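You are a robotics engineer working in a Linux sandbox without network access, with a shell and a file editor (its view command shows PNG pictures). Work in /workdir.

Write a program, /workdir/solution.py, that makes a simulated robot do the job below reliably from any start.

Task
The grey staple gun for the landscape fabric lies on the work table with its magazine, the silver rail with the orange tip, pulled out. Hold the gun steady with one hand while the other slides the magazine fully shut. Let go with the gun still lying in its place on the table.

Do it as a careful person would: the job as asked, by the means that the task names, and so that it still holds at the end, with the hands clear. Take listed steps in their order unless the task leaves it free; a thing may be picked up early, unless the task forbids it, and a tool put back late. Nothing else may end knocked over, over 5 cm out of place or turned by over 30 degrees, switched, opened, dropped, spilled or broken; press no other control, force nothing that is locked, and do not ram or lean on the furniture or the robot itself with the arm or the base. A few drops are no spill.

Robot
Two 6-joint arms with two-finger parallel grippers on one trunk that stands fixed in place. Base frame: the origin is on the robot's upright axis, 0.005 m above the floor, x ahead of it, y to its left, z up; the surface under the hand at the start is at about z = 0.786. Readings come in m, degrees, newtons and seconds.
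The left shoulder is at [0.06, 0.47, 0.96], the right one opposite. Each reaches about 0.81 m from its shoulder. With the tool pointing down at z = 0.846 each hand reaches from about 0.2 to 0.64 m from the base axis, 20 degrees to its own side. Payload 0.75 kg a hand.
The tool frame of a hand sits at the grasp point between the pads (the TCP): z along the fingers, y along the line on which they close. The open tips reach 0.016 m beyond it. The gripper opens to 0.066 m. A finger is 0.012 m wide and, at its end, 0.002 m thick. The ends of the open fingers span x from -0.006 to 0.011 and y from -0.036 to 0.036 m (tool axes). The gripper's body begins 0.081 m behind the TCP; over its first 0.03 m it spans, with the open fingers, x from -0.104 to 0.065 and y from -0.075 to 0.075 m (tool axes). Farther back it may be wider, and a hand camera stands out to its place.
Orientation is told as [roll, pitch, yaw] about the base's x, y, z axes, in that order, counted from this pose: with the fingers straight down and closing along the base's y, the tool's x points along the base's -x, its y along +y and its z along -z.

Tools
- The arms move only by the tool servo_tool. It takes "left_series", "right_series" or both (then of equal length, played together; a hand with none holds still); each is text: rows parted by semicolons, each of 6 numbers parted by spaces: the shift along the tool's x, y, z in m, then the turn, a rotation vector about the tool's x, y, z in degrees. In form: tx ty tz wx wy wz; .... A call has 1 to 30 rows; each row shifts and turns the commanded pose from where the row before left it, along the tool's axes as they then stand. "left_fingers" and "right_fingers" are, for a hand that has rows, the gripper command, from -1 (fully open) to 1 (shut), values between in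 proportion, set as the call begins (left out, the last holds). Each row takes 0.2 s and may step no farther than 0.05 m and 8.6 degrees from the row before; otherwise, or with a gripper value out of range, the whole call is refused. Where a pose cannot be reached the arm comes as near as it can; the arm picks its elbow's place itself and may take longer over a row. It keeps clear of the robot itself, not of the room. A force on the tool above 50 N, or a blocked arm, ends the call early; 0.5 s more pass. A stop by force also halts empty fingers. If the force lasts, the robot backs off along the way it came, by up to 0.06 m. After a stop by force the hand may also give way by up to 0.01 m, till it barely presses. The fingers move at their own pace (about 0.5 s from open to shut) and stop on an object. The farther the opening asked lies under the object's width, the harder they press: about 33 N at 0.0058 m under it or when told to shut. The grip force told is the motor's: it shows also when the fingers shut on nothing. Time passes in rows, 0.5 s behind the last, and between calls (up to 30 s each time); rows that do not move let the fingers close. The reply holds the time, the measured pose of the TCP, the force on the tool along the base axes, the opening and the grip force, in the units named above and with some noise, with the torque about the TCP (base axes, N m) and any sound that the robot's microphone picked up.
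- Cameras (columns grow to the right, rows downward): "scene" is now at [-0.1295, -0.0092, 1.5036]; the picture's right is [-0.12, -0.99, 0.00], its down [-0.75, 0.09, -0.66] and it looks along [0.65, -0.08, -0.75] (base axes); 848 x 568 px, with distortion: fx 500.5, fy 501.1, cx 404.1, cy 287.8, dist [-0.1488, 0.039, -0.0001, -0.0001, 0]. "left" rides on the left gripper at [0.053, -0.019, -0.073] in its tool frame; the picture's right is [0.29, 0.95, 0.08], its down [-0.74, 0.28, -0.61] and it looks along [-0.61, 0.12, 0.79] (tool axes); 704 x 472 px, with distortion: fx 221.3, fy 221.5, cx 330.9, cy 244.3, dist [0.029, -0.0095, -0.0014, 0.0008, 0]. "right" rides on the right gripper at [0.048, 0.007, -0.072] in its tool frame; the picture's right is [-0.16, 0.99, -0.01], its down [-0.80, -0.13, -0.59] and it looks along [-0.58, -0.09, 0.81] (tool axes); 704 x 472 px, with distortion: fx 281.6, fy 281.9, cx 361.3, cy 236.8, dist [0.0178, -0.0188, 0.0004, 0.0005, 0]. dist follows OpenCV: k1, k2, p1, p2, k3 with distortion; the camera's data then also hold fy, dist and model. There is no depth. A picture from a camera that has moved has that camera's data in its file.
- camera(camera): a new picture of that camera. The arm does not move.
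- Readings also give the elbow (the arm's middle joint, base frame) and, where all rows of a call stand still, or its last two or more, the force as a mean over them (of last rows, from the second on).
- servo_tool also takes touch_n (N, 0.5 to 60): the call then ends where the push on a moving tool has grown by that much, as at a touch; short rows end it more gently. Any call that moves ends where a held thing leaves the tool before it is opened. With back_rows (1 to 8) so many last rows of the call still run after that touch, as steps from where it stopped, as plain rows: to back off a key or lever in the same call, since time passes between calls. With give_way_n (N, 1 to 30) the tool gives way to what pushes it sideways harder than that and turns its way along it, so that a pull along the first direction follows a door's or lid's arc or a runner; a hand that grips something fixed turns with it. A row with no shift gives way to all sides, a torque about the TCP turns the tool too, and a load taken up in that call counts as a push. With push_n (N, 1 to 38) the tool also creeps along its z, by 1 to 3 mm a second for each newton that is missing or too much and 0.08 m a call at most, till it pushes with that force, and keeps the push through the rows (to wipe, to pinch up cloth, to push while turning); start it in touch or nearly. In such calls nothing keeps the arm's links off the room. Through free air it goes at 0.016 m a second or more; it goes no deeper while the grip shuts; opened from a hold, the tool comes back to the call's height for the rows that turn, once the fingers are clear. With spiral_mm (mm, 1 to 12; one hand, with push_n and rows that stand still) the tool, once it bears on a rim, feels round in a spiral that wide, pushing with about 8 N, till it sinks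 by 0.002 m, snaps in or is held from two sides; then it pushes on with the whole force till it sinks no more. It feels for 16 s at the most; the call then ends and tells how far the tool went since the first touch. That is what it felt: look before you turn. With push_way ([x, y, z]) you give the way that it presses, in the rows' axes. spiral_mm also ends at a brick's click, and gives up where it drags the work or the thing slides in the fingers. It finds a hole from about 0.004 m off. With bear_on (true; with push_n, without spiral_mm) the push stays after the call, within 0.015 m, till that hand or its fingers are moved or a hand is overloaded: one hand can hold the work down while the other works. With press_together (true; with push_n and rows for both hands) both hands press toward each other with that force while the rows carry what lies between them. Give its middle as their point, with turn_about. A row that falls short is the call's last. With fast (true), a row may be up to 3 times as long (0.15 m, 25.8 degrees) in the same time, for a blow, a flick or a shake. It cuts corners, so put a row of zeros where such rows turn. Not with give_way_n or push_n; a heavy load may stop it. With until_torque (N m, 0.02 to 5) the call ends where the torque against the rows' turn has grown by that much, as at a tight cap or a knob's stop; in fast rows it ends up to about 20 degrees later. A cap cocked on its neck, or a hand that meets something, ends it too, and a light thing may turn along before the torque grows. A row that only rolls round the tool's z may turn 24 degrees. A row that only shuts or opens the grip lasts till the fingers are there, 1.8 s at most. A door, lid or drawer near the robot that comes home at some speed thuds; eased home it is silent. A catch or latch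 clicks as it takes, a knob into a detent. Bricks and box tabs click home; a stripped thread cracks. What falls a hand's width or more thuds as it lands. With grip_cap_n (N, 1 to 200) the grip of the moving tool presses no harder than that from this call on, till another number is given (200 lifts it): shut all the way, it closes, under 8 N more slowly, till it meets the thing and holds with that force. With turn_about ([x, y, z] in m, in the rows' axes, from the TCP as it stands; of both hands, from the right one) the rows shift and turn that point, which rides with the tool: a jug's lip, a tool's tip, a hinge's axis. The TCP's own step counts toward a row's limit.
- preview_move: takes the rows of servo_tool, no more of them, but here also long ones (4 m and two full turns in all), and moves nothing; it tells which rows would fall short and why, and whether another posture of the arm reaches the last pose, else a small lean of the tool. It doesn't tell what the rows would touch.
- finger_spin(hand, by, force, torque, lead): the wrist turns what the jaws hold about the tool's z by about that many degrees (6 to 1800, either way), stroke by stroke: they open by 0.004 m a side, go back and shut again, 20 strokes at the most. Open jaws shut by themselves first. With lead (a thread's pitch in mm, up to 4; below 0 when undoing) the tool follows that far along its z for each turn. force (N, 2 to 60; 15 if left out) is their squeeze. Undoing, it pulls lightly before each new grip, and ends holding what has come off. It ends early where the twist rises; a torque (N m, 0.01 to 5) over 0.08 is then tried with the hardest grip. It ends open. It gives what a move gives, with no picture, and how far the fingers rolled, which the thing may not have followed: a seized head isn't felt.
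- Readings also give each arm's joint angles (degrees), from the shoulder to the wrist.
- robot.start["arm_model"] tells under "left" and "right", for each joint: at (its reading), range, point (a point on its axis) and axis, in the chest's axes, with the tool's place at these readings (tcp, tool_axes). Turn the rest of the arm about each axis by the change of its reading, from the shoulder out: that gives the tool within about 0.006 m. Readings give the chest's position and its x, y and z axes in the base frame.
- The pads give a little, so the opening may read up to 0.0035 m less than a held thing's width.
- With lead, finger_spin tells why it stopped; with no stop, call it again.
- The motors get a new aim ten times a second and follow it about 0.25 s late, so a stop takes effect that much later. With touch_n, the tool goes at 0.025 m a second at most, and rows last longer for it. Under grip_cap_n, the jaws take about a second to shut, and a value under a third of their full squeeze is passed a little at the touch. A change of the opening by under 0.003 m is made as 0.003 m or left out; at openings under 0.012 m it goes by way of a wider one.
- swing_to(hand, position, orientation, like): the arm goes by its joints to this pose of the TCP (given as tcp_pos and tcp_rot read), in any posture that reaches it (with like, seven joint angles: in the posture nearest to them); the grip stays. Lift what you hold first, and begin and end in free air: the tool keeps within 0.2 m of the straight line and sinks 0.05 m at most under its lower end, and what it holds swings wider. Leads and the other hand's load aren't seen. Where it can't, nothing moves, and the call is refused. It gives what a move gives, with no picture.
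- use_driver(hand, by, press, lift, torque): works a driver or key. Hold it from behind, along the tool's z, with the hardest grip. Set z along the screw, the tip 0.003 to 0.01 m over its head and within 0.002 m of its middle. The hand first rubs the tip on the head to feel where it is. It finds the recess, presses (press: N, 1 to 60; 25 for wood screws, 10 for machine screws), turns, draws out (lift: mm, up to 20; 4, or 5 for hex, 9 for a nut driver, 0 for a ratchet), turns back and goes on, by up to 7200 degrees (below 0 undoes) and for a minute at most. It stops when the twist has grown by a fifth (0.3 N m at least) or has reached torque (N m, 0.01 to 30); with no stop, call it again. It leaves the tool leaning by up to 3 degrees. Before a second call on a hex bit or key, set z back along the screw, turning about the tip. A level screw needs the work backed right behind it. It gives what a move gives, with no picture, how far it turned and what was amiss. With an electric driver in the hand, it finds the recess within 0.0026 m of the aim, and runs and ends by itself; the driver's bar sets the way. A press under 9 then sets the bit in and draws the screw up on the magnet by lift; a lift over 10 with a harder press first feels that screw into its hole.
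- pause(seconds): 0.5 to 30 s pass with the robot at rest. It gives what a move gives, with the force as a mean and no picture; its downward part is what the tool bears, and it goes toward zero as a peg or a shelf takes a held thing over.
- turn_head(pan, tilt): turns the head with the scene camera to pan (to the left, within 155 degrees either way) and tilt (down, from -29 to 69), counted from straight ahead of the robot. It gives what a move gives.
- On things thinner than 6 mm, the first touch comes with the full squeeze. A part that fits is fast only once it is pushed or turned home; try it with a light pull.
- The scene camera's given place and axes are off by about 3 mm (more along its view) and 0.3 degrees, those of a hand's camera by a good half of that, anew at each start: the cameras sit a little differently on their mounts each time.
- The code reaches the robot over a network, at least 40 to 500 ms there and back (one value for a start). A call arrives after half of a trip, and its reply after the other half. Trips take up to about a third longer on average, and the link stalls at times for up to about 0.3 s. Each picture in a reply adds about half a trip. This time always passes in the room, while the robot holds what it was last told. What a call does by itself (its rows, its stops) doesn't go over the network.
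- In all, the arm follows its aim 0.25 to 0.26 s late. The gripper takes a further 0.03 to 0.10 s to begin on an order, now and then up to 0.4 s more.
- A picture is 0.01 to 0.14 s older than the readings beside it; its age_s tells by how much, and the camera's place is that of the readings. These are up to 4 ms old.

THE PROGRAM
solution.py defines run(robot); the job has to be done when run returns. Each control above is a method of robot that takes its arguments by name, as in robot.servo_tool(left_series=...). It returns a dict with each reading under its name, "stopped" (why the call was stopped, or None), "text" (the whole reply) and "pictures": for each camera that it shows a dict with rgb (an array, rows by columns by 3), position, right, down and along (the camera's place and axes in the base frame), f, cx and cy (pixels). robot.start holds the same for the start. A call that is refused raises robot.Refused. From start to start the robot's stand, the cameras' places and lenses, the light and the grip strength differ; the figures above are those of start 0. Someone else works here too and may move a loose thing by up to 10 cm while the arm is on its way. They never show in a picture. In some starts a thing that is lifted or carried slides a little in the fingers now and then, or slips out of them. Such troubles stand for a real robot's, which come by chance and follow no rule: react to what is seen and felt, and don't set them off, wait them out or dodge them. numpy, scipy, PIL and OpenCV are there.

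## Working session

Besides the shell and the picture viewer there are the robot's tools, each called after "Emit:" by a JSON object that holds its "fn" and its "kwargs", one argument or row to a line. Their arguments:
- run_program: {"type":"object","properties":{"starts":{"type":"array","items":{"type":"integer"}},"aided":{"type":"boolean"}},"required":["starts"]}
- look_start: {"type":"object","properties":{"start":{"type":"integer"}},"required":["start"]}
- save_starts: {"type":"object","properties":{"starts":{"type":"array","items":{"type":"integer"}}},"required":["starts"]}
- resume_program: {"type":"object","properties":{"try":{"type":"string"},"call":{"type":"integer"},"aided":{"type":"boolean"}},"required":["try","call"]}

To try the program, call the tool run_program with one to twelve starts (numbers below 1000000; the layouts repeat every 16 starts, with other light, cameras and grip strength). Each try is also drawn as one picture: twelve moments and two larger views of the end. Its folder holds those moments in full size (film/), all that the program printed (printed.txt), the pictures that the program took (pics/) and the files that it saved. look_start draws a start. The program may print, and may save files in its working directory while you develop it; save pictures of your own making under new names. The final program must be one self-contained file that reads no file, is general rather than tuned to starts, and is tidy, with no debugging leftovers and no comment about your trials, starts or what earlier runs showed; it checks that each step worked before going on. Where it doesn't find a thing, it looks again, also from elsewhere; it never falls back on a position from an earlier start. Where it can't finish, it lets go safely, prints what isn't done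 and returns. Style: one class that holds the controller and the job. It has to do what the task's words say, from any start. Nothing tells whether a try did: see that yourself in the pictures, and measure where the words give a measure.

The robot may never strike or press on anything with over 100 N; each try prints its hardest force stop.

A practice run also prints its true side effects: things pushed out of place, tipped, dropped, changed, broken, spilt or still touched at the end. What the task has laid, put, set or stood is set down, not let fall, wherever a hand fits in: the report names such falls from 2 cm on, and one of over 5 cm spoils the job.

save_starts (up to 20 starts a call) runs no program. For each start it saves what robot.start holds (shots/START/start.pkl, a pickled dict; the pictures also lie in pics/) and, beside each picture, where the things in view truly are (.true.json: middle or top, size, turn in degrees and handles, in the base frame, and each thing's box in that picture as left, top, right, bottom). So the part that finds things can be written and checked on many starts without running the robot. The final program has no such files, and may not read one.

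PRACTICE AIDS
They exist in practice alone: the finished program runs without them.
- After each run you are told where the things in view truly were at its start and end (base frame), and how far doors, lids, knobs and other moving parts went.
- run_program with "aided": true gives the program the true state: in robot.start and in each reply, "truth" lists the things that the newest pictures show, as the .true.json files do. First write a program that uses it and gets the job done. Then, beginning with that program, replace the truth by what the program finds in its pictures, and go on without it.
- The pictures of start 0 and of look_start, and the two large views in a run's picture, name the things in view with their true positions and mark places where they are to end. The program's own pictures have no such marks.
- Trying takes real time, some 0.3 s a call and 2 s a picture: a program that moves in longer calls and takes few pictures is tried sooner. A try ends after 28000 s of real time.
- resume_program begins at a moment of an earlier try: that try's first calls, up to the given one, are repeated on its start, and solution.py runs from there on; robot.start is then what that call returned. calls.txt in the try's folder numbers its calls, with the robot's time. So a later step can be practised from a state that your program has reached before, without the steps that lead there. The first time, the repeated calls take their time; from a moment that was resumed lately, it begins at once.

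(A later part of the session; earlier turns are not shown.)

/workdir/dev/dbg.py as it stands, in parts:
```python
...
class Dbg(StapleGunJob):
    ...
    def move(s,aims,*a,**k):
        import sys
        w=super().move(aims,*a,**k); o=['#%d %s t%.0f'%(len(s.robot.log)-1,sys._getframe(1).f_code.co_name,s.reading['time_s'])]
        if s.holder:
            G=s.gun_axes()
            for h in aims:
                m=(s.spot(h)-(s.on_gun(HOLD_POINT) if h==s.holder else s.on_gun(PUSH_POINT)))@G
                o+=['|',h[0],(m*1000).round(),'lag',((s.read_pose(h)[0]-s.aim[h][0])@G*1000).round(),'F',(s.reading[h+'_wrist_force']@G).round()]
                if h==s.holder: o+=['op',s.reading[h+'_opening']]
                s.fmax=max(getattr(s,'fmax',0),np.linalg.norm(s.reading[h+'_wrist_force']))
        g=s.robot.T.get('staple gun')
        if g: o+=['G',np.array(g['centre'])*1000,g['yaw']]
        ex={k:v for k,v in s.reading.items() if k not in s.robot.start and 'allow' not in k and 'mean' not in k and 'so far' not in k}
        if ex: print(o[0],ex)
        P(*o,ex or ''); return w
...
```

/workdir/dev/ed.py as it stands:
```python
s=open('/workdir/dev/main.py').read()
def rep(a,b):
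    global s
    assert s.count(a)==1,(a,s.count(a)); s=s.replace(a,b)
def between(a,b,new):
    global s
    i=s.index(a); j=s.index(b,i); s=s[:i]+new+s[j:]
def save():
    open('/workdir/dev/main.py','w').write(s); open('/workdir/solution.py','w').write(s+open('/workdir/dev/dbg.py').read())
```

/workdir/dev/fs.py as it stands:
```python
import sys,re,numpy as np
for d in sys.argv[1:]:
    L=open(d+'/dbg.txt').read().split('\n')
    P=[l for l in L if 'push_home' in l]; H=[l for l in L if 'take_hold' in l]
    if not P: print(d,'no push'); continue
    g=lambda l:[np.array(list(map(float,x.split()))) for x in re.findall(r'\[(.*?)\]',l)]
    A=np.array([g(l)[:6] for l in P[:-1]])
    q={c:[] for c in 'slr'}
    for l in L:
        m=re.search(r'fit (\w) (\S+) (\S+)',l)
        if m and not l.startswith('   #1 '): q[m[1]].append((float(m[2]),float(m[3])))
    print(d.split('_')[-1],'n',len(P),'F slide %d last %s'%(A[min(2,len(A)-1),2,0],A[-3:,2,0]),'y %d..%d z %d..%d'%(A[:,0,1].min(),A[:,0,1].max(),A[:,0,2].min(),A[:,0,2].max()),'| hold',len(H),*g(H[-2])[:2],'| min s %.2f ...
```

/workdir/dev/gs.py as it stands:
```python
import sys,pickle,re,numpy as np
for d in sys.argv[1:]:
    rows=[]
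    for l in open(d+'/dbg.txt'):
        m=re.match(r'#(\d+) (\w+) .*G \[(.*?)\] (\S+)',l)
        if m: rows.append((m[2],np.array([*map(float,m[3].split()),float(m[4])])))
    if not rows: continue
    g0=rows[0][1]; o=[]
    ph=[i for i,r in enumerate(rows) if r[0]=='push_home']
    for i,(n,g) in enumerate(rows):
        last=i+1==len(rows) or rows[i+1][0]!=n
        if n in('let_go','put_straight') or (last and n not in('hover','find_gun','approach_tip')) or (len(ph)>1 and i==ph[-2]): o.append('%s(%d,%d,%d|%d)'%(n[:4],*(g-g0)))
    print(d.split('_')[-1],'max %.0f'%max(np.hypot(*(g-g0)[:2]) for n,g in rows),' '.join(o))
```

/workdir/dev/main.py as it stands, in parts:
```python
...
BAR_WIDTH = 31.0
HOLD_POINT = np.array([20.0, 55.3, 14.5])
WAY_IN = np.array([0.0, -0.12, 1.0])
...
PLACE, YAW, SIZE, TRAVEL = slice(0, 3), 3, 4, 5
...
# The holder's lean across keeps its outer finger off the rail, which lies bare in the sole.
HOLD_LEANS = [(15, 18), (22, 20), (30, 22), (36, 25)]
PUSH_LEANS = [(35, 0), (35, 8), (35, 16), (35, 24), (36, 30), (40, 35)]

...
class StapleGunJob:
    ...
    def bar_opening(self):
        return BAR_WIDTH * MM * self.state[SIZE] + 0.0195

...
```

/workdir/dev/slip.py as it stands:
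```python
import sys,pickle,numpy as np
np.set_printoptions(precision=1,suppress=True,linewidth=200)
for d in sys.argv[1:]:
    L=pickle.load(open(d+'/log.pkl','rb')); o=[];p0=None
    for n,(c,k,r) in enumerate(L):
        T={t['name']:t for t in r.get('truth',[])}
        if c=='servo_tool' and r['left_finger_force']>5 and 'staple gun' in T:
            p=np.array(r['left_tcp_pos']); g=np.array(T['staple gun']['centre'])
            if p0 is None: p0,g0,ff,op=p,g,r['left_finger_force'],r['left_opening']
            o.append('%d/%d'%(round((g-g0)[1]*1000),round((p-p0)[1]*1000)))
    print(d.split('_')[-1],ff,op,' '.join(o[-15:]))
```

View /workdir/dev/x.png

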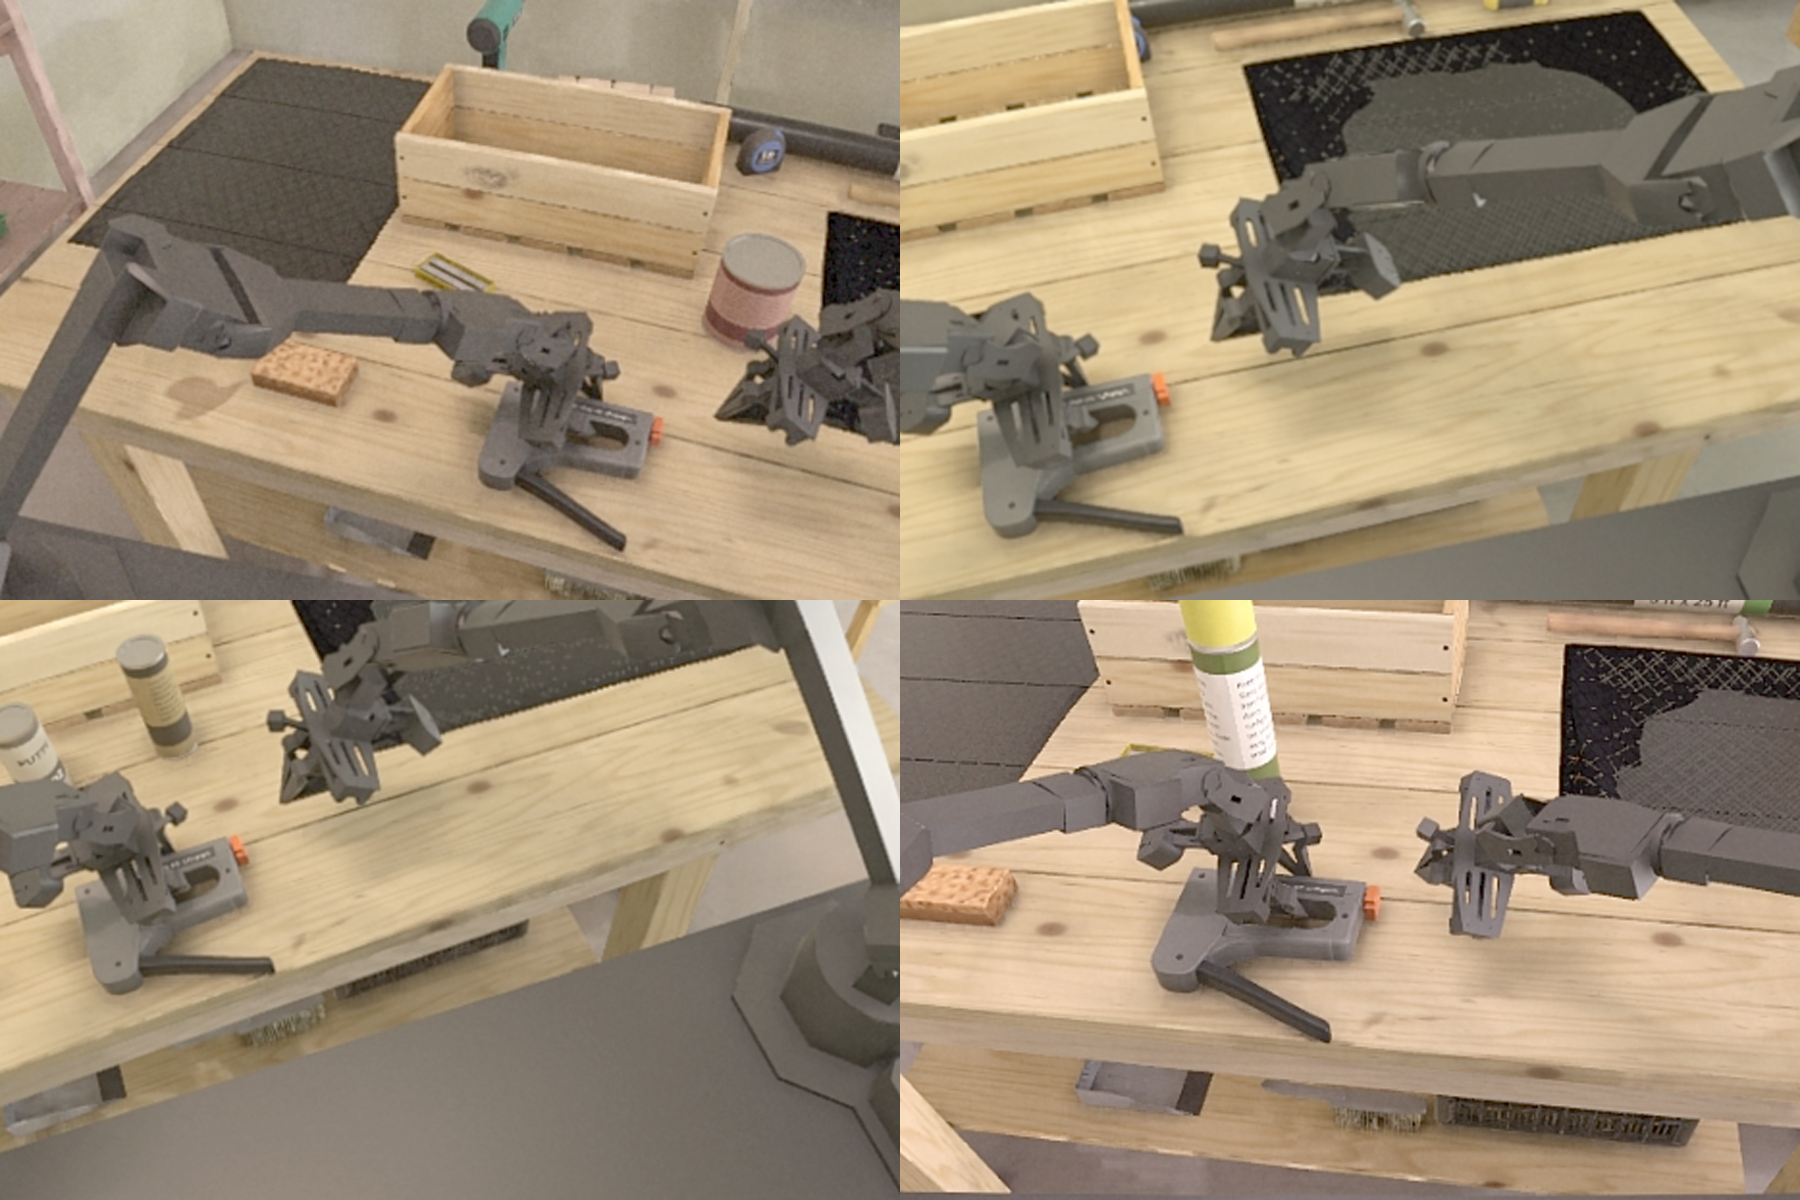

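```bash
cd /workdir && cp dev/main.py dev/main_v4.py && cd dev && python3 - <<'EOF'
from ed import *
rep("HOLD_POINT = np.array([20.0, 55.3, 14.5])","HOLD_POINT = np.array([44.0, 55.6, 14.8])")
rep("self.state[SIZE] + 0.0195","self.state[SIZE] + 0.019")
rep("HOLD_LEANS = [(15, 18), (22, 20), (30, 22), (36, 25)]","HOLD_LEANS = [(20, 18), (25, 19), (30, 20), (36, 22)]")
rep("PUSH_LEANS = [(35, 0), (35, 8), (35, 16), (35, 24), (36, 30), (40, 35)]","PUSH_LEANS = [(37, 0), (37, 8), (37, 16), (37, 23), (37, 29), (40, 35)]")
save()
EOF
cd ..; sed -i "s|        if ex: print(o\[0\],ex)|        if not w: ex['cut']=s.reading['text'].split('\\\\n')[-3:]\n        if ex: print(o[0],ex)|" dev/dbg.py; cat dev/main.py dev/dbg.py > solution.py; grep -n "cut" dev/dbg.py; python3 -c "import solution"
```

```text
39:        if not w: ex['cut']=s.reading['text'].split('\n')[-3:]
```

Emit:
{"fn": "run_program", "kwargs": {
  "starts": [65,2008,31,40013,2,0,26,7],
  "aided": true
}}

```text
start 65: the program ran to its end; ended at 54 s after 67 calls; force stops 0; side effects: none; picture: runs/009_start65/film.png
truly, at the start (base frame, m): staple gun middle [0.44, 0.166, 0.894], turned 83.0 degrees; staple magazine middle [0.489, 0.004, 0.894], slid to 0.1069 (shut 0.0, open 0.112); staple gun lever middle [0.359, 0.162, 0.894], turned to -0.0 degrees (shut 0.0, open 27.0); magazine catch middle [0.462, -0.049, 0.894], slid to -0.0 (shut 0.0, open 0.005); wasp spray can middle [0.655, 0.207, 1.01], turned 98.0 degrees; spray can cap middle [0.655, 0.207, 1.133], turned 98.0 degrees; sanding block middle [0.504, 0.525, 0.895], turned -97.0 degrees
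truly, at the end (base frame, m): staple gun middle [0.441, 0.171, 0.894], turned 84.0 degrees; staple magazine middle [0.503, 0.115, 0.894], slid to 0.0008 (shut 0.0, open 0.112); magazine catch middle [0.476, 0.062, 0.894], slid to -0.0 (shut 0.0, open 0.005); staple gun lever middle [0.361, 0.167, 0.894], turned to -0.0 degrees (shut 0.0, open 27.0); wasp spray can middle [0.655, 0.207, 1.01], turned 98.0 degrees; spray can cap middle [0.655, 0.207, 1.133], turned 98.0 degrees; staple box middle [0.743, 0.336, 0.888], turned -102.0 degrees; staple strip middle [0.753, 0.334, 0.888], turned -102.0 degrees; sanding block middle [0.504, 0.525, 0.895], turned -97.0 degrees
truly, parts that move: staple magazine slides from 0 (shut) to 112 (open) mm: 106.9 at the start, 0.8 to 106.9 on the way, 0.8 at the end; staple gun lever turns from 0 (shut) to 27 (open) degrees: -0 at the start, -0 to -0 on the way, -0 at the end; magazine catch slides from 0 (shut) to 5 (open) mm: -0 at the start, -0 to -0 on the way, -0 at the end
#56 push_home t44 {'heard': 'thud'}
The magazine is shut and the gun lies on the table.
fmax 39

start 2008: the program ran to its end; ended at 43 s after 62 calls; force stops 0; side effects: none; picture: runs/009_start2008/film.png
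truly, at the start (base frame, m): staple gun middle [0.408, 0.093, 0.78], turned 93.0 degrees; staple magazine middle [0.475, -0.046, 0.78], slid to 0.0991 (shut 0.0, open 0.099); staple gun lever middle [0.338, 0.078, 0.78], turned to -0.0 degrees (shut 0.0, open 27.0); magazine catch middle [0.459, -0.096, 0.78], slid to -0.0 (shut 0.0, open 0.005); putty tin middle [0.653, 0.209, 0.821], turned -57.0 degrees; sanding block middle [0.412, 0.415, 0.78], turned -87.0 degrees; grease tin middle [0.666, 0.05, 0.837], turned 67.0 degrees; staple strip middle [0.622, 0.347, 0.774], turned -139.0 degrees; staple strip middle [0.633, 0.334, 0.774], turned -139.0 degrees; staple box middle [0.627, 0.341, 0.775], turned -139.0 degrees
truly, at the end (base frame, m): staple gun middle [0.409, 0.096, 0.78], turned 93.0 degrees; staple magazine middle [0.471, 0.056, 0.78], slid to 0.0007 (shut 0.0, open 0.099); magazine catch middle [0.455, 0.006, 0.78], slid to -0.0 (shut 0.0, open 0.005); staple gun lever middle [0.339, 0.081, 0.78], turned to -0.0 degrees (shut 0.0, open 27.0); grease tin middle [0.666, 0.05, 0.837], turned 67.0 degrees; putty tin middle [0.653, 0.209, 0.821], turned -57.0 degrees; staple strip middle [0.633, 0.334, 0.774], turned -139.0 degrees; staple box middle [0.627, 0.341, 0.775], turned -139.0 degrees; staple strip middle [0.622, 0.347, 0.774], turned -139.0 degrees; sanding block middle [0.412, 0.415, 0.78], turned -87.0 degrees; herb box middle [0.857, 0.187, 0.835], turned -88.0 degrees
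truly, parts that move: staple magazine slides from 0 (shut) to 99 (open) mm: 99.1 at the start, 0.7 to 99.1 on the way, 0.7 at the end; staple gun lever turns from 0 (shut) to 27 (open) degrees: -0 at the start, -0 to -0 on the way, -0 at the end; magazine catch slides from 0 (shut) to 5 (open) mm: -0 at the start, -0 to -0 on the way, -0 at the end
The magazine is shut and the gun lies on the table.
fmax 33

start 31: the program ran to its end; ended at 48 s after 62 calls; force stops 0; side effects: none; picture: runs/009_start31/film.png
truly, at the start (base frame, m): staple gun middle [0.363, 0.151, 0.773], turned 92.0 degrees; staple magazine middle [0.427, 0.013, 0.773], slid to 0.0979 (shut 0.0, open 0.098); magazine catch middle [0.41, -0.036, 0.773], slid to -0.0 (shut 0.0, open 0.005); spray can cap middle [0.627, 0.264, 0.981], turned 119.0 degrees; staple gun lever middle [0.294, 0.137, 0.773], turned to -0.0 degrees (shut 0.0, open 27.0); sanding block middle [0.371, 0.469, 0.773], turned -88.0 degrees; wasp spray can middle [0.627, 0.264, 0.873], turned 119.0 degrees; staple strip middle [0.593, 0.379, 0.766], turned -58.0 degrees; staple box middle [0.601, 0.384, 0.766], turned -58.0 degrees; staple strip middle [0.61, 0.389, 0.766], turned -58.0 degrees
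truly, at the end (base frame, m): staple gun middle [0.364, 0.155, 0.773], turned 92.0 degrees; staple magazine middle [0.425, 0.114, 0.773], slid to 0.0007 (shut 0.0, open 0.098); magazine catch middle [0.408, 0.065, 0.773], slid to -0.0 (shut 0.0, open 0.005); staple gun lever middle [0.295, 0.141, 0.773], turned to -0.0 degrees (shut 0.0, open 27.0); wasp spray can middle [0.627, 0.264, 0.873], turned 119.0 degrees; spray can cap middle [0.627, 0.264, 0.981], turned 119.0 degrees; staple strip middle [0.593, 0.379, 0.766], turned -58.0 degrees; staple box middle [0.601, 0.384, 0.766], turned -58.0 degrees; sanding block middle [0.371, 0.469, 0.773], turned -88.0 degrees; herb box middle [0.818, 0.242, 0.827], turned -88.0 degrees
truly, parts that move: staple magazine slides from 0 (shut) to 98 (open) mm: 97.9 at the start, 0.7 to 97.9 on the way, 0.7 at the end; magazine catch slides from 0 (shut) to 5 (open) mm: -0 at the start, -0 to -0 on the way, -0 at the end; staple gun lever turns from 0 (shut) to 27 (open) degrees: -0 at the start, -0 to -0 on the way, -0 at the end
The magazine is shut and the gun lies on the table.
fmax 35

start 40013: the program ran to its end; ended at 44 s after 60 calls; force stops 0; side effects: none; picture: runs/009_start40013/film.png
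truly, at the start (base frame, m): staple gun middle [0.367, 0.133, 0.77], turned 93.0 degrees; staple magazine middle [0.431, 0.004, 0.77], slid to 0.0894 (shut 0.0, open 0.097); magazine catch middle [0.415, -0.044, 0.77], slid to -0.0 (shut 0.0, open 0.005); staple gun lever middle [0.298, 0.119, 0.77], turned to -0.0 degrees (shut 0.0, open 27.0); sanding block middle [0.372, 0.449, 0.77], turned -87.0 degrees; staple strip middle [0.581, 0.348, 0.764], turned -127.0 degrees; staple box middle [0.588, 0.343, 0.764], turned -127.0 degrees; staple strip middle [0.595, 0.338, 0.764], turned -127.0 degrees; wood glue bottle middle [0.589, 0.461, 0.906], turned -139.0 degrees
truly, at the end (base frame, m): staple gun middle [0.368, 0.135, 0.77], turned 94.0 degrees; staple magazine middle [0.43, 0.097, 0.77], slid to 0.0007 (shut 0.0, open 0.097); magazine catch middle [0.415, 0.048, 0.77], slid to -0.0 (shut 0.0, open 0.005); staple gun lever middle [0.3, 0.119, 0.77], turned to -0.0 degrees (shut 0.0, open 27.0); staple strip middle [0.581, 0.348, 0.764], turned -127.0 degrees; staple box middle [0.588, 0.343, 0.764], turned -127.0 degrees; sanding block middle [0.372, 0.449, 0.77], turned -87.0 degrees; wood glue bottle middle [0.589, 0.461, 0.906], turned -139.0 degrees; herb box middle [0.817, 0.228, 0.824], turned -87.0 degrees
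truly, parts that move: staple magazine slides from 0 (shut) to 97 (open) mm: 89.4 at the start, 0.7 to 89.4 on the way, 0.7 at the end; magazine catch slides from 0 (shut) to 5 (open) mm: -0 at the start, -0 to -0 on the way, -0 at the end; staple gun lever turns from 0 (shut) to 27 (open) degrees: -0 at the start, -0 to -0 on the way, -0 at the end
The magazine is shut and the gun lies on the table.
fmax 34

start 2: the program ran to its end; ended at 42 s after 60 calls; force stops 0; side effects: none; picture: runs/009_start2/film.png
truly, at the start (base frame, m): staple gun middle [0.319, 0.121, 0.766], turned 86.0 degrees; staple magazine middle [0.366, -0.023, 0.766], slid to 0.0975 (shut 0.0, open 0.098); magazine catch middle [0.345, -0.069, 0.766], slid to -0.0 (shut 0.0, open 0.005); staple gun lever middle [0.249, 0.115, 0.766], turned to -0.0 degrees (shut 0.0, open 27.0); jug cap middle [0.554, 0.503, 1.023], turned 118.0 degrees; sanding block middle [0.362, 0.435, 0.766], turned -94.0 degrees; staple strip middle [0.593, 0.359, 0.761], turned -42.0 degrees; staple box middle [0.599, 0.366, 0.76], turned -42.0 degrees; motor oil jug middle [0.528, 0.552, 0.894], turned 118.0 degrees; staple strip middle [0.605, 0.372, 0.761], turned -42.0 degrees
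truly, at the end (base frame, m): staple gun middle [0.321, 0.123, 0.766], turned 86.0 degrees; staple magazine middle [0.377, 0.076, 0.766], slid to 0.0007 (shut 0.0, open 0.098); magazine catch middle [0.355, 0.03, 0.766], slid to -0.0 (shut 0.0, open 0.005); staple gun lever middle [0.251, 0.117, 0.766], turned to -0.0 degrees (shut 0.0, open 27.0); sanding block middle [0.362, 0.435, 0.766], turned -94.0 degrees; herb box middle [0.779, 0.124, 0.82], turned -94.0 degrees
truly, parts that move: staple magazine slides from 0 (shut) to 98 (open) mm: 97.5 at the start, 0.7 to 97.5 on the way, 0.7 at the end; magazine catch slides from 0 (shut) to 5 (open) mm: -0 at the start, -0 to -0 on the way, -0 at the end; staple gun lever turns from 0 (shut) to 27 (open) degrees: -0 at the start, -0 to -0 on the way, -0 at the end
The magazine is shut and the gun lies on the table.
fmax 34

start 0: the program ran to its end; ended at 73 s after 66 calls; force stops 0; side effects: none; picture: runs/009_start0/film.png
truly, at the start (base frame, m): staple gun middle [0.397, 0.014, 0.8], turned 83.0 degrees; staple magazine middle [0.442, -0.131, 0.8], slid to 0.0957 (shut 0.0, open 0.101); staple gun lever middle [0.325, 0.011, 0.8], turned to -0.0 degrees (shut 0.0, open 27.0); magazine catch middle [0.418, -0.179, 0.8], slid to -0.0 (shut 0.0, open 0.005); walnut stain tin middle [0.661, -0.181, 0.843], turned 145.0 degrees; sanding block middle [0.456, 0.338, 0.799], turned -97.0 degrees; staple strip middle [0.654, 0.203, 0.794], turned -117.0 degrees; staple box middle [0.662, 0.199, 0.794], turned -117.0 degrees; staple strip middle [0.67, 0.195, 0.794], turned -117.0 degrees; large landscape fabric sheet middle [0.694, -0.576, 0.79], its own corners [[0.446, -0.813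, 0.8], [0.51, -0.284, 0.787], [0.523, -0.284, 0.806], [0.46, -0.813, 0.8]], 18% lying open
truly, at the end (base frame, m): staple gun middle [0.398, 0.014, 0.8], turned 85.0 degrees; staple magazine middle [0.455, -0.035, 0.8], slid to 0.0007 (shut 0.0, open 0.101); magazine catch middle [0.432, -0.084, 0.8], slid to -0.0 (shut 0.0, open 0.005); staple gun lever middle [0.325, 0.009, 0.8], turned to -0.0 degrees (shut 0.0, open 27.0); walnut stain tin middle [0.661, -0.181, 0.843], turned 145.0 degrees; sanding block middle [0.456, 0.338, 0.799], turned -97.0 degrees; herb box middle [0.87, 0.083, 0.856], turned -95.0 degrees
truly, parts that move: staple magazine slides from 0 (shut) to 101 (open) mm: 95.7 at the start, 0.7 to 95.7 on the way, 0.7 at the end; staple gun lever turns from 0 (shut) to 27 (open) degrees: -0 at the start, -0 to -0 on the way, -0 at the end; magazine catch slides from 0 (shut) to 5 (open) mm: -0 at the start, -0 to -0 on the way, -0 at the end
#53 push_home t57 {'heard': 'thud'}
The magazine is shut and the gun lies on the table.
fmax 31

start 26: the program ran to its end; ended at 53 s after 62 calls; force stops 0; side effects: none; picture: runs/009_start26/film.png
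truly, at the start (base frame, m): staple gun middle [0.351, 0.069, 0.782], turned 91.0 degrees; staple magazine middle [0.412, -0.072, 0.782], slid to 0.0986 (shut 0.0, open 0.099); magazine catch middle [0.394, -0.121, 0.782], slid to -0.0 (shut 0.0, open 0.005); staple gun lever middle [0.281, 0.057, 0.782], turned to -0.0 degrees (shut 0.0, open 27.0); sanding block middle [0.368, 0.389, 0.784], turned -89.0 degrees; staple strip middle [0.591, 0.299, 0.776], turned -121.0 degrees; staple box middle [0.599, 0.294, 0.777], turned -121.0 degrees; staple strip middle [0.608, 0.289, 0.776], turned -121.0 degrees
truly, at the end (base frame, m): staple gun middle [0.355, 0.072, 0.782], turned 91.0 degrees; staple magazine middle [0.415, 0.03, 0.782], slid to 0.0007 (shut 0.0, open 0.099); magazine catch middle [0.397, -0.019, 0.782], slid to -0.0 (shut 0.0, open 0.005); staple gun lever middle [0.285, 0.06, 0.782], turned to -0.0 degrees (shut 0.0, open 27.0); sanding block middle [0.368, 0.389, 0.784], turned -89.0 degrees; herb box middle [0.797, 0.166, 0.837], turned -97.0 degrees
truly, parts that move: staple magazine slides from 0 (shut) to 99 (open) mm: 98.6 at the start, 0.7 to 98.6 on the way, 0.7 at the end; magazine catch slides from 0 (shut) to 5 (open) mm: -0 at the start, -0 to -0 on the way, -0 at the end; staple gun lever turns from 0 (shut) to 27 (open) degrees: -0 at the start, -0 to -0 on the way, -0 at the end
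The magazine is shut and the gun lies on the table.
fmax 34

start 7: the program ran to its end; ended at 53 s after 60 calls; force stops 0; side effects: none; picture: runs/009_start7/film.png
truly, at the start (base frame, m): staple gun middle [0.312, 0.101, 0.776], turned 91.0 degrees; staple magazine middle [0.371, -0.034, 0.776], slid to 0.0937 (shut 0.0, open 0.097); magazine catch middle [0.354, -0.082, 0.776], slid to -0.0 (shut 0.0, open 0.005); staple gun lever middle [0.243, 0.089, 0.776], turned to -0.0 degrees (shut 0.0, open 27.0); sanding block middle [0.328, 0.415, 0.776], turned -89.0 degrees; staple strip middle [0.569, 0.334, 0.771], turned -89.0 degrees; staple box middle [0.577, 0.334, 0.771], turned -89.0 degrees; staple strip middle [0.586, 0.335, 0.771], turned -89.0 degrees; small spray bottle middle [0.53, 0.48, 0.866], turned -153.0 degrees; small spray bottle trigger middle [0.555, 0.493, 0.929], turned to -0.0 degrees (shut 0.0, open 20.0); herb box middle [0.763, 0.179, 0.83], turned -89.0 degrees
truly, at the end (base frame, m): staple gun middle [0.314, 0.103, 0.776], turned 91.0 degrees; staple magazine middle [0.373, 0.061, 0.776], slid to 0.0007 (shut 0.0, open 0.097); magazine catch middle [0.356, 0.013, 0.776], slid to -0.0 (shut 0.0, open 0.005); staple gun lever middle [0.246, 0.09, 0.776], turned to -0.0 degrees (shut 0.0, open 27.0); sanding block middle [0.328, 0.415, 0.776], turned -89.0 degrees; herb box middle [0.763, 0.179, 0.83], turned -89.0 degrees
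truly, parts that move: staple magazine slides from 0 (shut) to 97 (open) mm: 93.7 at the start, 0.7 to 93.7 on the way, 0.7 at the end; magazine catch slides from 0 (shut) to 5 (open) mm: -0 at the start, -0 to -0 on the way, -0 at the end; staple gun lever turns from 0 (shut) to 27 (open) degrees: -0 at the start, -0 to -0 on the way, -0 at the end; small spray bottle trigger turns from 0 (shut) to 20 (open) degrees: -0 at the start, -0 to -0 on the way, -0 at the end
#49 push_home t41 {'heard': 'thud'}
The magazine is shut and the gun lies on the table.
fmax 35
```

```bash
cd /workdir && python3 dev/gs.py runs/009_*; python3 dev/fs.py runs/009_*; python3 dev/slip.py runs/009_*
```

```text
start0 max 8 take(2,-1,0|1) push(6,3,0|2) push(7,3,0|2) shut(7,3,0|2) put_(5,1,0|1) let_(-1,0,0|1) let_(1,0,0|2)
start2 max 4 take(-1,0,0|-1) push(2,3,0|0) push(3,3,0|0) shut(2,2,0|0) let_(2,2,0|0) let_(2,2,0|0)
start2008 max 4 take(-1,0,0|0) push(1,3,0|1) push(1,4,0|1) shut(1,3,0|0) let_(1,3,0|0) let_(1,3,0|0)
start26 max 6 take(0,0,0|0) push(3,4,0|0) push(4,4,1|0) shut(4,3,1|0) let_(4,3,0|0) let_(4,3,0|0)
start31 max 4 take(-1,0,0|0) push(1,4,0|1) push(2,4,0|0) shut(1,4,0|0) let_(1,4,0|0) let_(1,4,0|0)
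start40013 max 2 take(0,0,0|-1) push(0,2,0|1) push(0,2,0|1) shut(0,2,0|1) let_(0,2,0|1) let_(1,2,0|1)
start65 max 6 take(-1,0,0|0) push(1,5,0|1) push(2,6,0|1) shut(1,5,0|1) let_(1,5,0|1) let_(1,5,0|1)
start7 max 4 take(0,-1,0|0) push(2,2,0|0) push(3,2,0|0) shut(2,2,1|0) let_(2,2,0|-1) let_(2,2,0|0)
start0 n 15 F slide 9 last [21. 25. 29.] y -1..2 z -2..1 | hold 6 [1. 4. 4.] [ 4.  5. 19.] | min s 0.65 l 0.87 rtip 0.92 SB 0
start2 n 14 F slide 12 last [25. 27. 32.] y -1..2 z -3..1 | hold 5 [-2. -2. -2.] [-1. -1.  4.] | min s 0.68 l 0.84 rtip 0.97 SB 0
start2008 n 15 F slide 11 last [24. 26. 29.] y -1..3 z -2..2 | hold 5 [-1.  0.  1.] [ 2.  2. 10.] | min s 0.69 l 0.88 rtip 0.92 SB 0
start26 n 15 F slide 10 last [23. 25. 30.] y -1..3 z -2..0 | hold 5 [ 0. -1. -0.] [ 4. -0.  8.] | min s 0.73 l 0.90 rtip 0.84 SB 0
start31 n 15 F slide 11 last [26. 29. 32.] y -1..3 z -2..1 | hold 5 [-3. -1. -2.] [0. 0. 5.] | min s 0.70 l 0.86 rtip 0.92 SB 0
start40013 n 14 F slide 13 last [25. 27. 30.] y 0..3 z -2..1 | hold 5 [-2.  0.  1.] [ 1.  2. 10.] | min s 0.70 l 0.87 rtip 0.95 SB 0
start65 n 16 F slide 16 last [31. 34. 38.] y 0..4 z -3..1 | hold 5 [-1. -0. -1.] [1. 2. 7.] | min s 0.77 l 0.83 rtip 0.95 SB 0
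start7 n 14 F slide 11 last [24. 28. 32.] y -1..2 z -3..1 | hold 5 [-0.  1.  2.] [ 2.  3. 10.] | min s 0.68 l 0.84 rtip 0.90 SB 0
start0 32.2 0.0361 0/0 0/0 0/0 0/0 0/0 1/0 1/1 1/1 2/2 3/3 4/4 4/4 4/4 4/4 2/2
start2 32.7 0.0338 0/0 0/0 0/0 0/0 0/0 0/0 0/0 0/0 1/1 1/1 2/2 3/3 3/3 2/2 2/2
start2008 23.7 0.0347 0/0 0/0 0/0 0/0 0/0 0/0 0/0 1/1 1/1 2/2 2/3 3/3 4/2 3/1 3/1
start26 23.0 0.0345 0/0 0/0 0/0 0/0 0/0 0/0 1/1 1/1 1/1 2/2 3/3 4/3 4/4 3/3 3/3
start31 20.7 0.0342 0/0 0/0 0/0 0/0 0/0 0/0 0/0 0/0 1/1 2/2 2/2 4/3 4/2 4/1 4/1
start40013 21.2 0.0344 0/0 0/0 0/0 0/0 0/0 0/0 0/0 0/0 0/0 0/0 1/0 2/2 2/2 2/2 2/2
start65 22.9 0.0392 0/0 0/0 0/0 0/0 0/0 1/0 3/3 3/3 4/3 4/3 4/3 5/4 6/5 5/3 5/3
start7 33.0 0.0343 0/0 0/0 0/0 0/0 0/0 1/0 1/0 1/0 1/1 1/1 2/2 3/2 3/3 3/2 3/2
```

```bash
cd /workdir && wc dev/main.py && sed -n 1,330p dev/main.py
```

```text
  621  3892 32946 dev/main.py
"""Hold the staple gun with one hand and slide its magazine shut with the other.

A shape model of the gun is fitted to the edges in every picture. One Kalman
filter holds the gun's pose, its size, the magazine's travel and how far each
camera is from where it is read, so each hand is steered by what it sees.

Gun frame: origin on the table under the casing's middle, x the way the
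magazine pulls out, y toward the sole, z up. Model lengths are in millimetres.
"""
import cv2
import numpy as np
from scipy.ndimage import map_coordinates
from scipy.spatial.transform import Rotation

MM = 0.001
UP = np.array([0.0, 0.0, 1.0])
LEVEL = np.array([1.0, 1.0, 0.0])
HANDS = ("left", "right")

# Mixes of log red, green and blue that rise from a part toward its surroundings.
GREY, DARK, ORANGE = range(3)
COLOUR_MIXES = np.array([[1.3, 0, -1], [0.33, 0.33, 0.33], [-1.2, 1.2, 0]], np.float32)

# Parts: outline (anticlockwise; the hand hole clockwise), bottom, top, colour.
CASING = ([(-86.5, 69), (-86.5, -48), (-83.5, -58), (-77, -64.5), (-68, -67), (-53, -67),
           (-46, -64), (-42, -58), (-35, -42), (-20.5, -26), (-2, -17), (77.5, -12),
           (83, -7.5), (84.5, -2), (86, 69.5)], 3, 27, GREY)
HOLE = ([(-30.5, 20), (-28, 32), (-17.5, 38.5), (54, 38.5), (62.5, 34), (66.5, 22), (62, 9.5),
         (52.5, 4.5), (-13.5, 1), (-27, 5.5)], 3, 27, GREY)
LEVER = ([(-40, -55.5), (82.5, -107), (86, -103.5), (84, -95.5), (-36, -43)], 3, 23, DARK)
LABEL = ([(-23, 45.2), (68.7, 45.2), (68.7, 60.5), (-23, 60.5)], 29.3, 29.3, DARK)
SCREWS = [([(x + 3.3 * np.cos(a), y + 3.3 * np.sin(a)) for a in np.arange(8) * np.pi / 4],
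           29.3, 29.3, DARK) for x, y in ((-73, 56), (-42, 11.3), (-59.7, -48.3), (75, 21))]
TIP = ([(87, 46), (97.6, 46), (97.6, 68), (87, 68)], 3.7, 25.3, ORANGE)
CATCH = ([(88.3, 39.4), (98.4, 39.4), (98.4, 46), (88.3, 46)], 8, 22.5, ORANGE)
RAIL = [(85, 48), (175, 48), (175, 67), (85, 67)]
FULL_TRAVEL = 101.5
SHUT_TRAVEL = 3.0
BAR_WIDTH = 31.0
HOLD_POINT = np.array([44.0, 55.6, 14.8])
WAY_IN = np.array([0.0, -0.12, 1.0])
PUSH_POINT = np.array([98.0, 57.0, 17.0])

# Layout of the filter's state; a camera's error is a shift and a rotation vector.
PLACE, YAW, SIZE, TRAVEL = slice(0, 3), 3, 4, 5
ERROR = {"left": slice(6, 12), "right": slice(12, 18), "scene": slice(18, 24)}
IN_PLANE = [0, 1, YAW]
STATES = 24
# Table height that goes with size 1. It seeds the search; the cameras then measure it.
USUAL_TABLE = 0.79

# Tool frame, in metres: sections (x from, x to, thickness, z) through a finger,
# the spot between the finger ends, and their corner on the camera's side.
FINGER = [(-0.007, 0.011, 0.002, 0.016), (-0.020, 0.021, 0.016, -0.024),
          (-0.020, 0.026, 0.032, -0.036), (-0.020, 0.030, 0.036, -0.066)]
BETWEEN_TIPS = np.array([0.002, 0.0, 0.016])
TIP_CORNER = np.array([0.011, 0.0, 0.016])
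FULL_OPENING = 0.066

# Leans in degrees (away from the other hand, across the gun); later ones reach farther.
# The holder's lean across keeps its outer finger off the rail, which lies bare in the sole.
HOLD_LEANS = [(20, 18), (25, 19), (30, 20), (36, 22)]
PUSH_LEANS = [(37, 0), (37, 8), (37, 16), (37, 23), (37, 29), (40, 35)]


class Setback(Exception):
    """A step did not work out."""


class StapleGunJob:
    def __init__(self, robot):
        self.robot = robot
        self.reading = robot.start
        self.aim = {hand: self.read_pose(hand) for hand in HANDS}
        self.home = dict(self.aim)
        self.mounts = {}
        for hand, (position, axes) in self.aim.items():
            picture = robot.start["pictures"][hand]
            lens = self.lens_axes(picture)
            self.mounts[hand] = lens @ (position - picture["position"]), lens @ axes
        self.edges = self.sample_edges()
        self.state = self.cov = None
        self.holder = self.pusher = None
        self.rest = self.taken = self.hold_pose = self.hold_aim = None
        self.lowered = False

    # ---------------------------------------------------------------- geometry

    @staticmethod
    def turn(vector):
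        return Rotation.from_rotvec(vector).as_matrix()

    @staticmethod
    def lens_axes(picture):
        return np.array([picture["right"], picture["down"], picture["along"]])

    @staticmethod
    def to_pixels(view, points):
        """Pixels of points given in the camera's axes."""
        depth = np.maximum(points[..., 2], 0.004)
        x, y = points[..., 0] / depth, points[..., 1] / depth
        k1, k2, p1, p2, k3 = view.get("dist", np.zeros(5))
        corner = np.hypot(*view["rgb"].shape[:2]) / 2 / view["f"]
        r2 = np.minimum(x * x + y * y, 1.2 * corner ** 2)
        gain = 1 + r2 * (k1 + r2 * (k2 + r2 * k3)) + 2 * (p1 * y + p2 * x)
        return np.stack([view["f"] * (x * gain + p2 * r2) + view["cx"],
                         view.get("fy", view["f"]) * (y * gain + p1 * r2) + view["cy"]], -1)

    def gun_axes(self):
        return self.turn(self.state[YAW] * UP)

    def on_gun(self, points, sliding=False, state=None):
        """Base-frame places of model points; sliding ones ride on the magazine."""
        state = self.state if state is None else state
        points = points + np.multiply.outer(sliding, [state[TRAVEL], 0, 0])
        return state[PLACE] + state[SIZE] * MM * points @ self.turn(state[YAW] * UP).T

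    def project(self, view, state, points, sliding):
        error = state[ERROR[view["name"]]]
        offsets = self.on_gun(points, sliding, state) - view["pivot"] - error[:3]
        offsets = offsets @ self.turn(error[3:]) + view["pivot"] - view["position"]
        return self.to_pixels(view, offsets @ self.lens_axes(view).T)

    @staticmethod
    def sample_edges():
        """Points along the parts' rims; rim is +1 on top, -1 below and 0 for a print."""
        rows = []
        for outline, bottom, top, colour in (CASING, HOLE, LEVER, LABEL, TIP, CATCH, *SCREWS):
            corners = np.array(outline, float)
            rims = [(top, 0)] if top == bottom else [(top, 1), (bottom, -1)]
            for a, b in zip(corners, np.roll(corners, -1, 0)):
                length = np.linalg.norm(b - a)
                count = max(1, round(length / (2 if colour == ORANGE else 4)))
                for share in (np.arange(count) + 0.5) / count:
                    for height, rim in rims:
                        rows.append([*(a + share * (b - a)), height, *(b - a) / length, 0, rim, colour])
        rows = np.array(rows)
        return rows[:, :3], rows[:, 3:6], rows[:, 6], rows[:, 7].astype(int)

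    # ------------------------------------------------------------------ vision

    def new_view(self, name):
        """A new picture with its colour maps and a mask of what the fingers leave free."""
        picture = self.robot.camera(camera=name)["pictures"][name]
        view = dict(picture, name=name, pivot=np.array(picture["position"]))
        smooth = cv2.GaussianBlur(picture["rgb"].astype(np.float32), (0, 0), 0.8)
        view["maps"] = np.log(smooth + 15) @ COLOUR_MIXES.T
        free = np.ones(smooth.shape[:2], np.uint8)
        if name in HANDS:
            tcp, axes = self.mounts[name]
            view["pivot"] += tcp @ self.lens_axes(picture)
            half = self.reading[name + "_opening"] / 2
            for side in (-1, 1):
                rings = np.array([[(x, side * (half + y), z) for x in (x0, x1) for y in (-MM, thick)]
                                  for x0, x1, thick, z in FINGER])
                pixels = self.to_pixels(view, rings @ axes.T + tcp).astype(np.int32)
                for pair in zip(pixels, pixels[1:]):
                    cv2.fillConvexPoly(free, cv2.convexHull(np.vstack(pair)), 0)
        view["free"] = cv2.erode(free, np.ones((7, 7)), borderValue=0) > 0
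        return view

    @staticmethod
    def pick(image, pixels, *channel):
        columns = np.clip(np.rint(pixels[..., 0]), 0, image.shape[1] - 1).astype(int)
        rows = np.clip(np.rint(pixels[..., 1]), 0, image.shape[0] - 1).astype(int)
        return image[(rows, columns, *channel)]

    def silhouette(self, view, state, *bodies):
        """Mask of bodies, each a part followed by the holes through it."""
        mask = np.zeros(view["free"].shape, np.uint8)
        for body in bodies:
            rims = [[np.rint(self.project(view, state, np.insert(np.array(outline, float), 2, z, 1),
                                          colour == ORANGE)).astype(np.int32) for z in (bottom, top)]
                    for outline, bottom, top, colour in body]
            for face in zip(*rims):
                cv2.fillPoly(mask, face, 1)
            for low, high in rims:
                for wall in np.stack([low, high, np.roll(high, 1, 0), np.roll(low, 1, 0)], 1):
                    cv2.fillPoly(mask, [wall], 1)
        return mask > 0

    def expected_edges(self, view, state):
        """Pixel, outward normal, colour and Jacobian of each edge point that should show."""
        points, tangents, rims, colours = self.edges
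        sliding = colours == ORANGE
        pixels = self.project(view, state, points, sliding)
        along = self.project(view, state, points + tangents, sliding) - pixels
        normals = along[:, ::-1] * [-1, 1] / (np.linalg.norm(along, axis=1, keepdims=True) + 1e-9)
        walls = np.cross(tangents, UP) @ self.turn(state[YAW] * UP).T
        facing = np.sum(walls * (view["position"] - self.on_gun(points, sliding, state)), 1)
        gun = self.silhouette(view, state, [CASING, HOLE], [LEVER])
        tip = self.silhouette(view, state, [TIP], [CATCH])
        outside = pixels + 2.5 * normals
        hidden = self.pick(tip, outside) | (self.pick(gun, outside) & ~sliding) | (rims * facing > 0)
        shows = ((rims == 0) | ~hidden) & self.pick(view["free"], pixels)
        points, sliding, pixels = points[shows], sliding[shows], pixels[shows]
        jacobian = np.stack([(self.project(view, state + step, points, sliding) - pixels) / 1e-5
                             for step in 1e-5 * np.eye(STATES)], -1)
        return pixels, normals[shows], colours[shows], jacobian

    def search(self, view, state, cov):
        """The likeliest state among draws from the prior, narrowed down in rounds."""
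        random = np.random.default_rng(0)
        root = np.linalg.cholesky(cov)
        best = np.zeros((1, STATES))
        for spread, reach in ((1.2, 8), (0.5, 5), (0.25, 3), (0.12, 2)):
            pixels, normals, colours, jacobian = self.expected_edges(view, state + root @ best[0])
            draws = best[random.integers(len(best), size=800)]
            draws = np.vstack([best, draws + spread * random.standard_normal(draws.shape)])
            moved = pixels + np.tensordot(draws - best[0], jacobian @ root, (1, 2))
            contrast = (self.pick(view["maps"], moved + reach * normals, colours)
                        - self.pick(view["maps"], moved - reach * normals, colours))
            scores = np.sum(np.tanh(contrast / 0.3) * self.pick(view["free"], moved), 1)
            best = draws[np.argsort(0.1 * np.sum(draws ** 2, 1) - scores)[:12]]
        return state + root @ best[0]

    @staticmethod
    def find_edges(view, pixels, normals, colours, reach):
        """Offset along its normal to the best edge near each point, and whether there is one."""
        offsets = np.arange(-reach - 1.5, reach + 1.6, 0.25)
        lines = pixels[:, None] + offsets[:, None] * normals[:, None]
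        channel = np.broadcast_to(colours[:, None], lines.shape[:2])
        profiles = map_coordinates(view["maps"], [lines[..., 1], lines[..., 0], channel],
                                   order=1, mode="nearest")
        rises, offsets = profiles[:, 12:] - profiles[:, :-12], offsets[6:-6]
        best = np.argmax(rises * (1 - 0.2 * (offsets / reach) ** 2), 1)
        return offsets[best], (rises[np.arange(len(best)), best] > 0.1) & (abs(offsets[best]) < reach)

    def fit(self, view, prior, cov):
        """Kalman update from one picture: state, covariance, shares of gun and tip edges met."""
        state = self.search(view, prior, cov)
        information = np.linalg.inv(cov)
        for reach in (8, 6, 4, 4, 4):
            pixels, normals, colours, jacobian = self.expected_edges(view, state)
            if len(pixels) < 20:
                return prior, cov, 0.0, 0.0
            offsets, found = self.find_edges(view, pixels, normals, colours, reach)
            slopes = np.einsum("ni,nij->nj", normals, jacobian)
            noise = np.hypot(0.6, 0.5 * MM * np.linalg.norm(slopes[:, PLACE], axis=1))
            step = np.zeros(STATES)
            for _ in range(4):
                misfit = (offsets - slopes @ step) / noise
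                weighted = slopes.T * found / (6 * noise ** 2 * (1 + (misfit / 1.5) ** 2))
                hessian = information + weighted @ slopes
                step = np.linalg.solve(hessian, weighted @ offsets + information @ (prior - state))
            state = state + step
        met = found & (abs(misfit) < 2.5)
        gun, tip = (met[part].sum() / max(part.sum(), 10)
                    for part in (colours != ORANGE, colours == ORANGE))
        return state, np.linalg.inv(hessian), gun, tip

    def candidates(self, view):
        """Rough gun states, from matching its plan to the scene picture laid flat."""
        cell, half = 0.005, 46
        level = USUAL_TABLE + 15 * MM
        xs, ys = np.arange(-0.1, 1.0, cell), np.arange(-0.8, 0.8, cell)
        plane = np.stack([*np.meshgrid(xs, ys), np.full((len(ys), len(xs)), level)], -1)
        pixels = self.to_pixels(view, (plane - view["position"]) @ self.lens_axes(view).T)
        flat = self.pick(view["maps"], pixels, GREY) + 0.3 * self.pick(view["maps"], pixels, DARK)
        slopes = np.array(np.gradient(cv2.GaussianBlur(flat, (0, 0), 1)))
        slopes *= self.pick(view["free"], pixels) / np.hypot(0.08, np.hypot(*slopes))
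        troughs = np.gradient(slopes[0], axis=0) + np.gradient(slopes[1], axis=1)
        height = view["position"][2]
        found = []
        for size in (0.9, 0.95, 1.0, 1.05, 1.1, 1.15):
            zoom = (height - level) / (height - level * size)
            for yaw in np.radians(np.arange(0, 360, 8)):
                to_cells = self.turn(yaw * UP)[:2, :2].T * zoom * size * MM / cell
                plan = np.zeros((2 * half + 1, 2 * half + 1), np.float32)
                for outline, fill in ((CASING[0], 1), (LEVER[0], 1), (RAIL, 0.7), (HOLE[0], 0.5)):
                    cv2.fillPoly(plan, [np.rint(outline @ to_cells + half).astype(np.int32)], fill)
                scores = cv2.filter2D(troughs, -1, plan / (zoom * size))
                _, score, _, (column, row) = cv2.minMaxLoc(scores)
                state = np.zeros(STATES)
                state[PLACE] = view["position"] + (plane[row, column] - view["position"]) / zoom
                state[2:6] = USUAL_TABLE * size, yaw, size, FULL_TRAVEL
                found.append((score, state))
        return [state for _, state in sorted(found, key=lambda entry: -entry[0])[:6]]

    def scan_travel(self, view, state):
        """The travel that puts the magazine's tip on the most orange spot of its line."""
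        travels = np.arange(0, 1.15 * FULL_TRAVEL)
        middles = np.append(np.mean(TIP[0], 0), 20) + np.outer(travels, [1, 0, 0])
        shades = self.pick(view["maps"], self.project(view, state, middles, False), ORANGE)
        return travels[np.argmin(cv2.blur(shades, (1, 7)))]

    def detect(self):
        """Find the gun anywhere in a scene picture and start the filter afresh."""
        view = self.new_view("scene")
        hand, scene = [0.006] * 3 + [0.05] * 3, [0.003] * 3 + [0.005] * 3
        spread = np.diag(np.square([0.006, 0.006, 0.002, 0.06, 0.03, 4] + hand + hand + scene))
        for state in self.candidates(view):
            state = self.fit(view, state, spread)[0]
            # One picture cannot tell a near, small gun from a far, large one.
            depth = np.zeros(STATES)
            depth[PLACE], depth[SIZE] = state[PLACE] - view["position"], state[SIZE]
            table = USUAL_TABLE * state[SIZE]
            state += depth * (table - state[2]) / (depth[2] - table)
            state[TRAVEL] = self.scan_travel(view, state)
            state, cov, gun, tip = self.fit(view, state, spread + 0.02 ** 2 * np.outer(depth, depth))
            if gun > 0.65 and tip > 0.5:
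                self.state, self.cov = state, cov
                return True
        return False

    def play(self, shift, turn, travel=0.0):
        """Covariance of the gun sliding, turning about its bar and being shut a bit."""
        ways = np.zeros((4, STATES))
        ways[0, 0] = ways[1, 1] = shift
        ways[2, PLACE] = turn * np.cross(UP, self.state[PLACE] - self.on_gun(HOLD_POINT))
        ways[2, YAW], ways[3, TRAVEL] = turn, travel
        return ways.T @ ways

    def look(self, camera, gun=0.6, tip=0.0):
        """Update the filter from a new picture, if it shows these shares of the edges."""
        view = self.new_view(camera)
        to_beat = 0.0
        for state, cov, gun_met, tip_met in [self.fit(view, self.state, doubt * self.cov)
                                             for doubt in (1, 5)]:
            if gun_met >= gun and tip_met >= tip and gun_met + tip_met > to_beat:
                self.state, self.cov, to_beat = state, cov, gun_met + tip_met + 0.12
        return to_beat > 0

    def locate(self, earlier):
        """An earlier state, slid over the table to where the scene camera shows the gun, or None."""
        prior = earlier.copy()
        prior[TRAVEL] = self.state[TRAVEL]
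        cov = 1e-8 * np.eye(STATES) + self.play(0.01, 0.05, 2)
        state, _, gun, _ = self.fit(self.new_view("scene"), prior, cov)
        return state if gun > 0.5 else None
```

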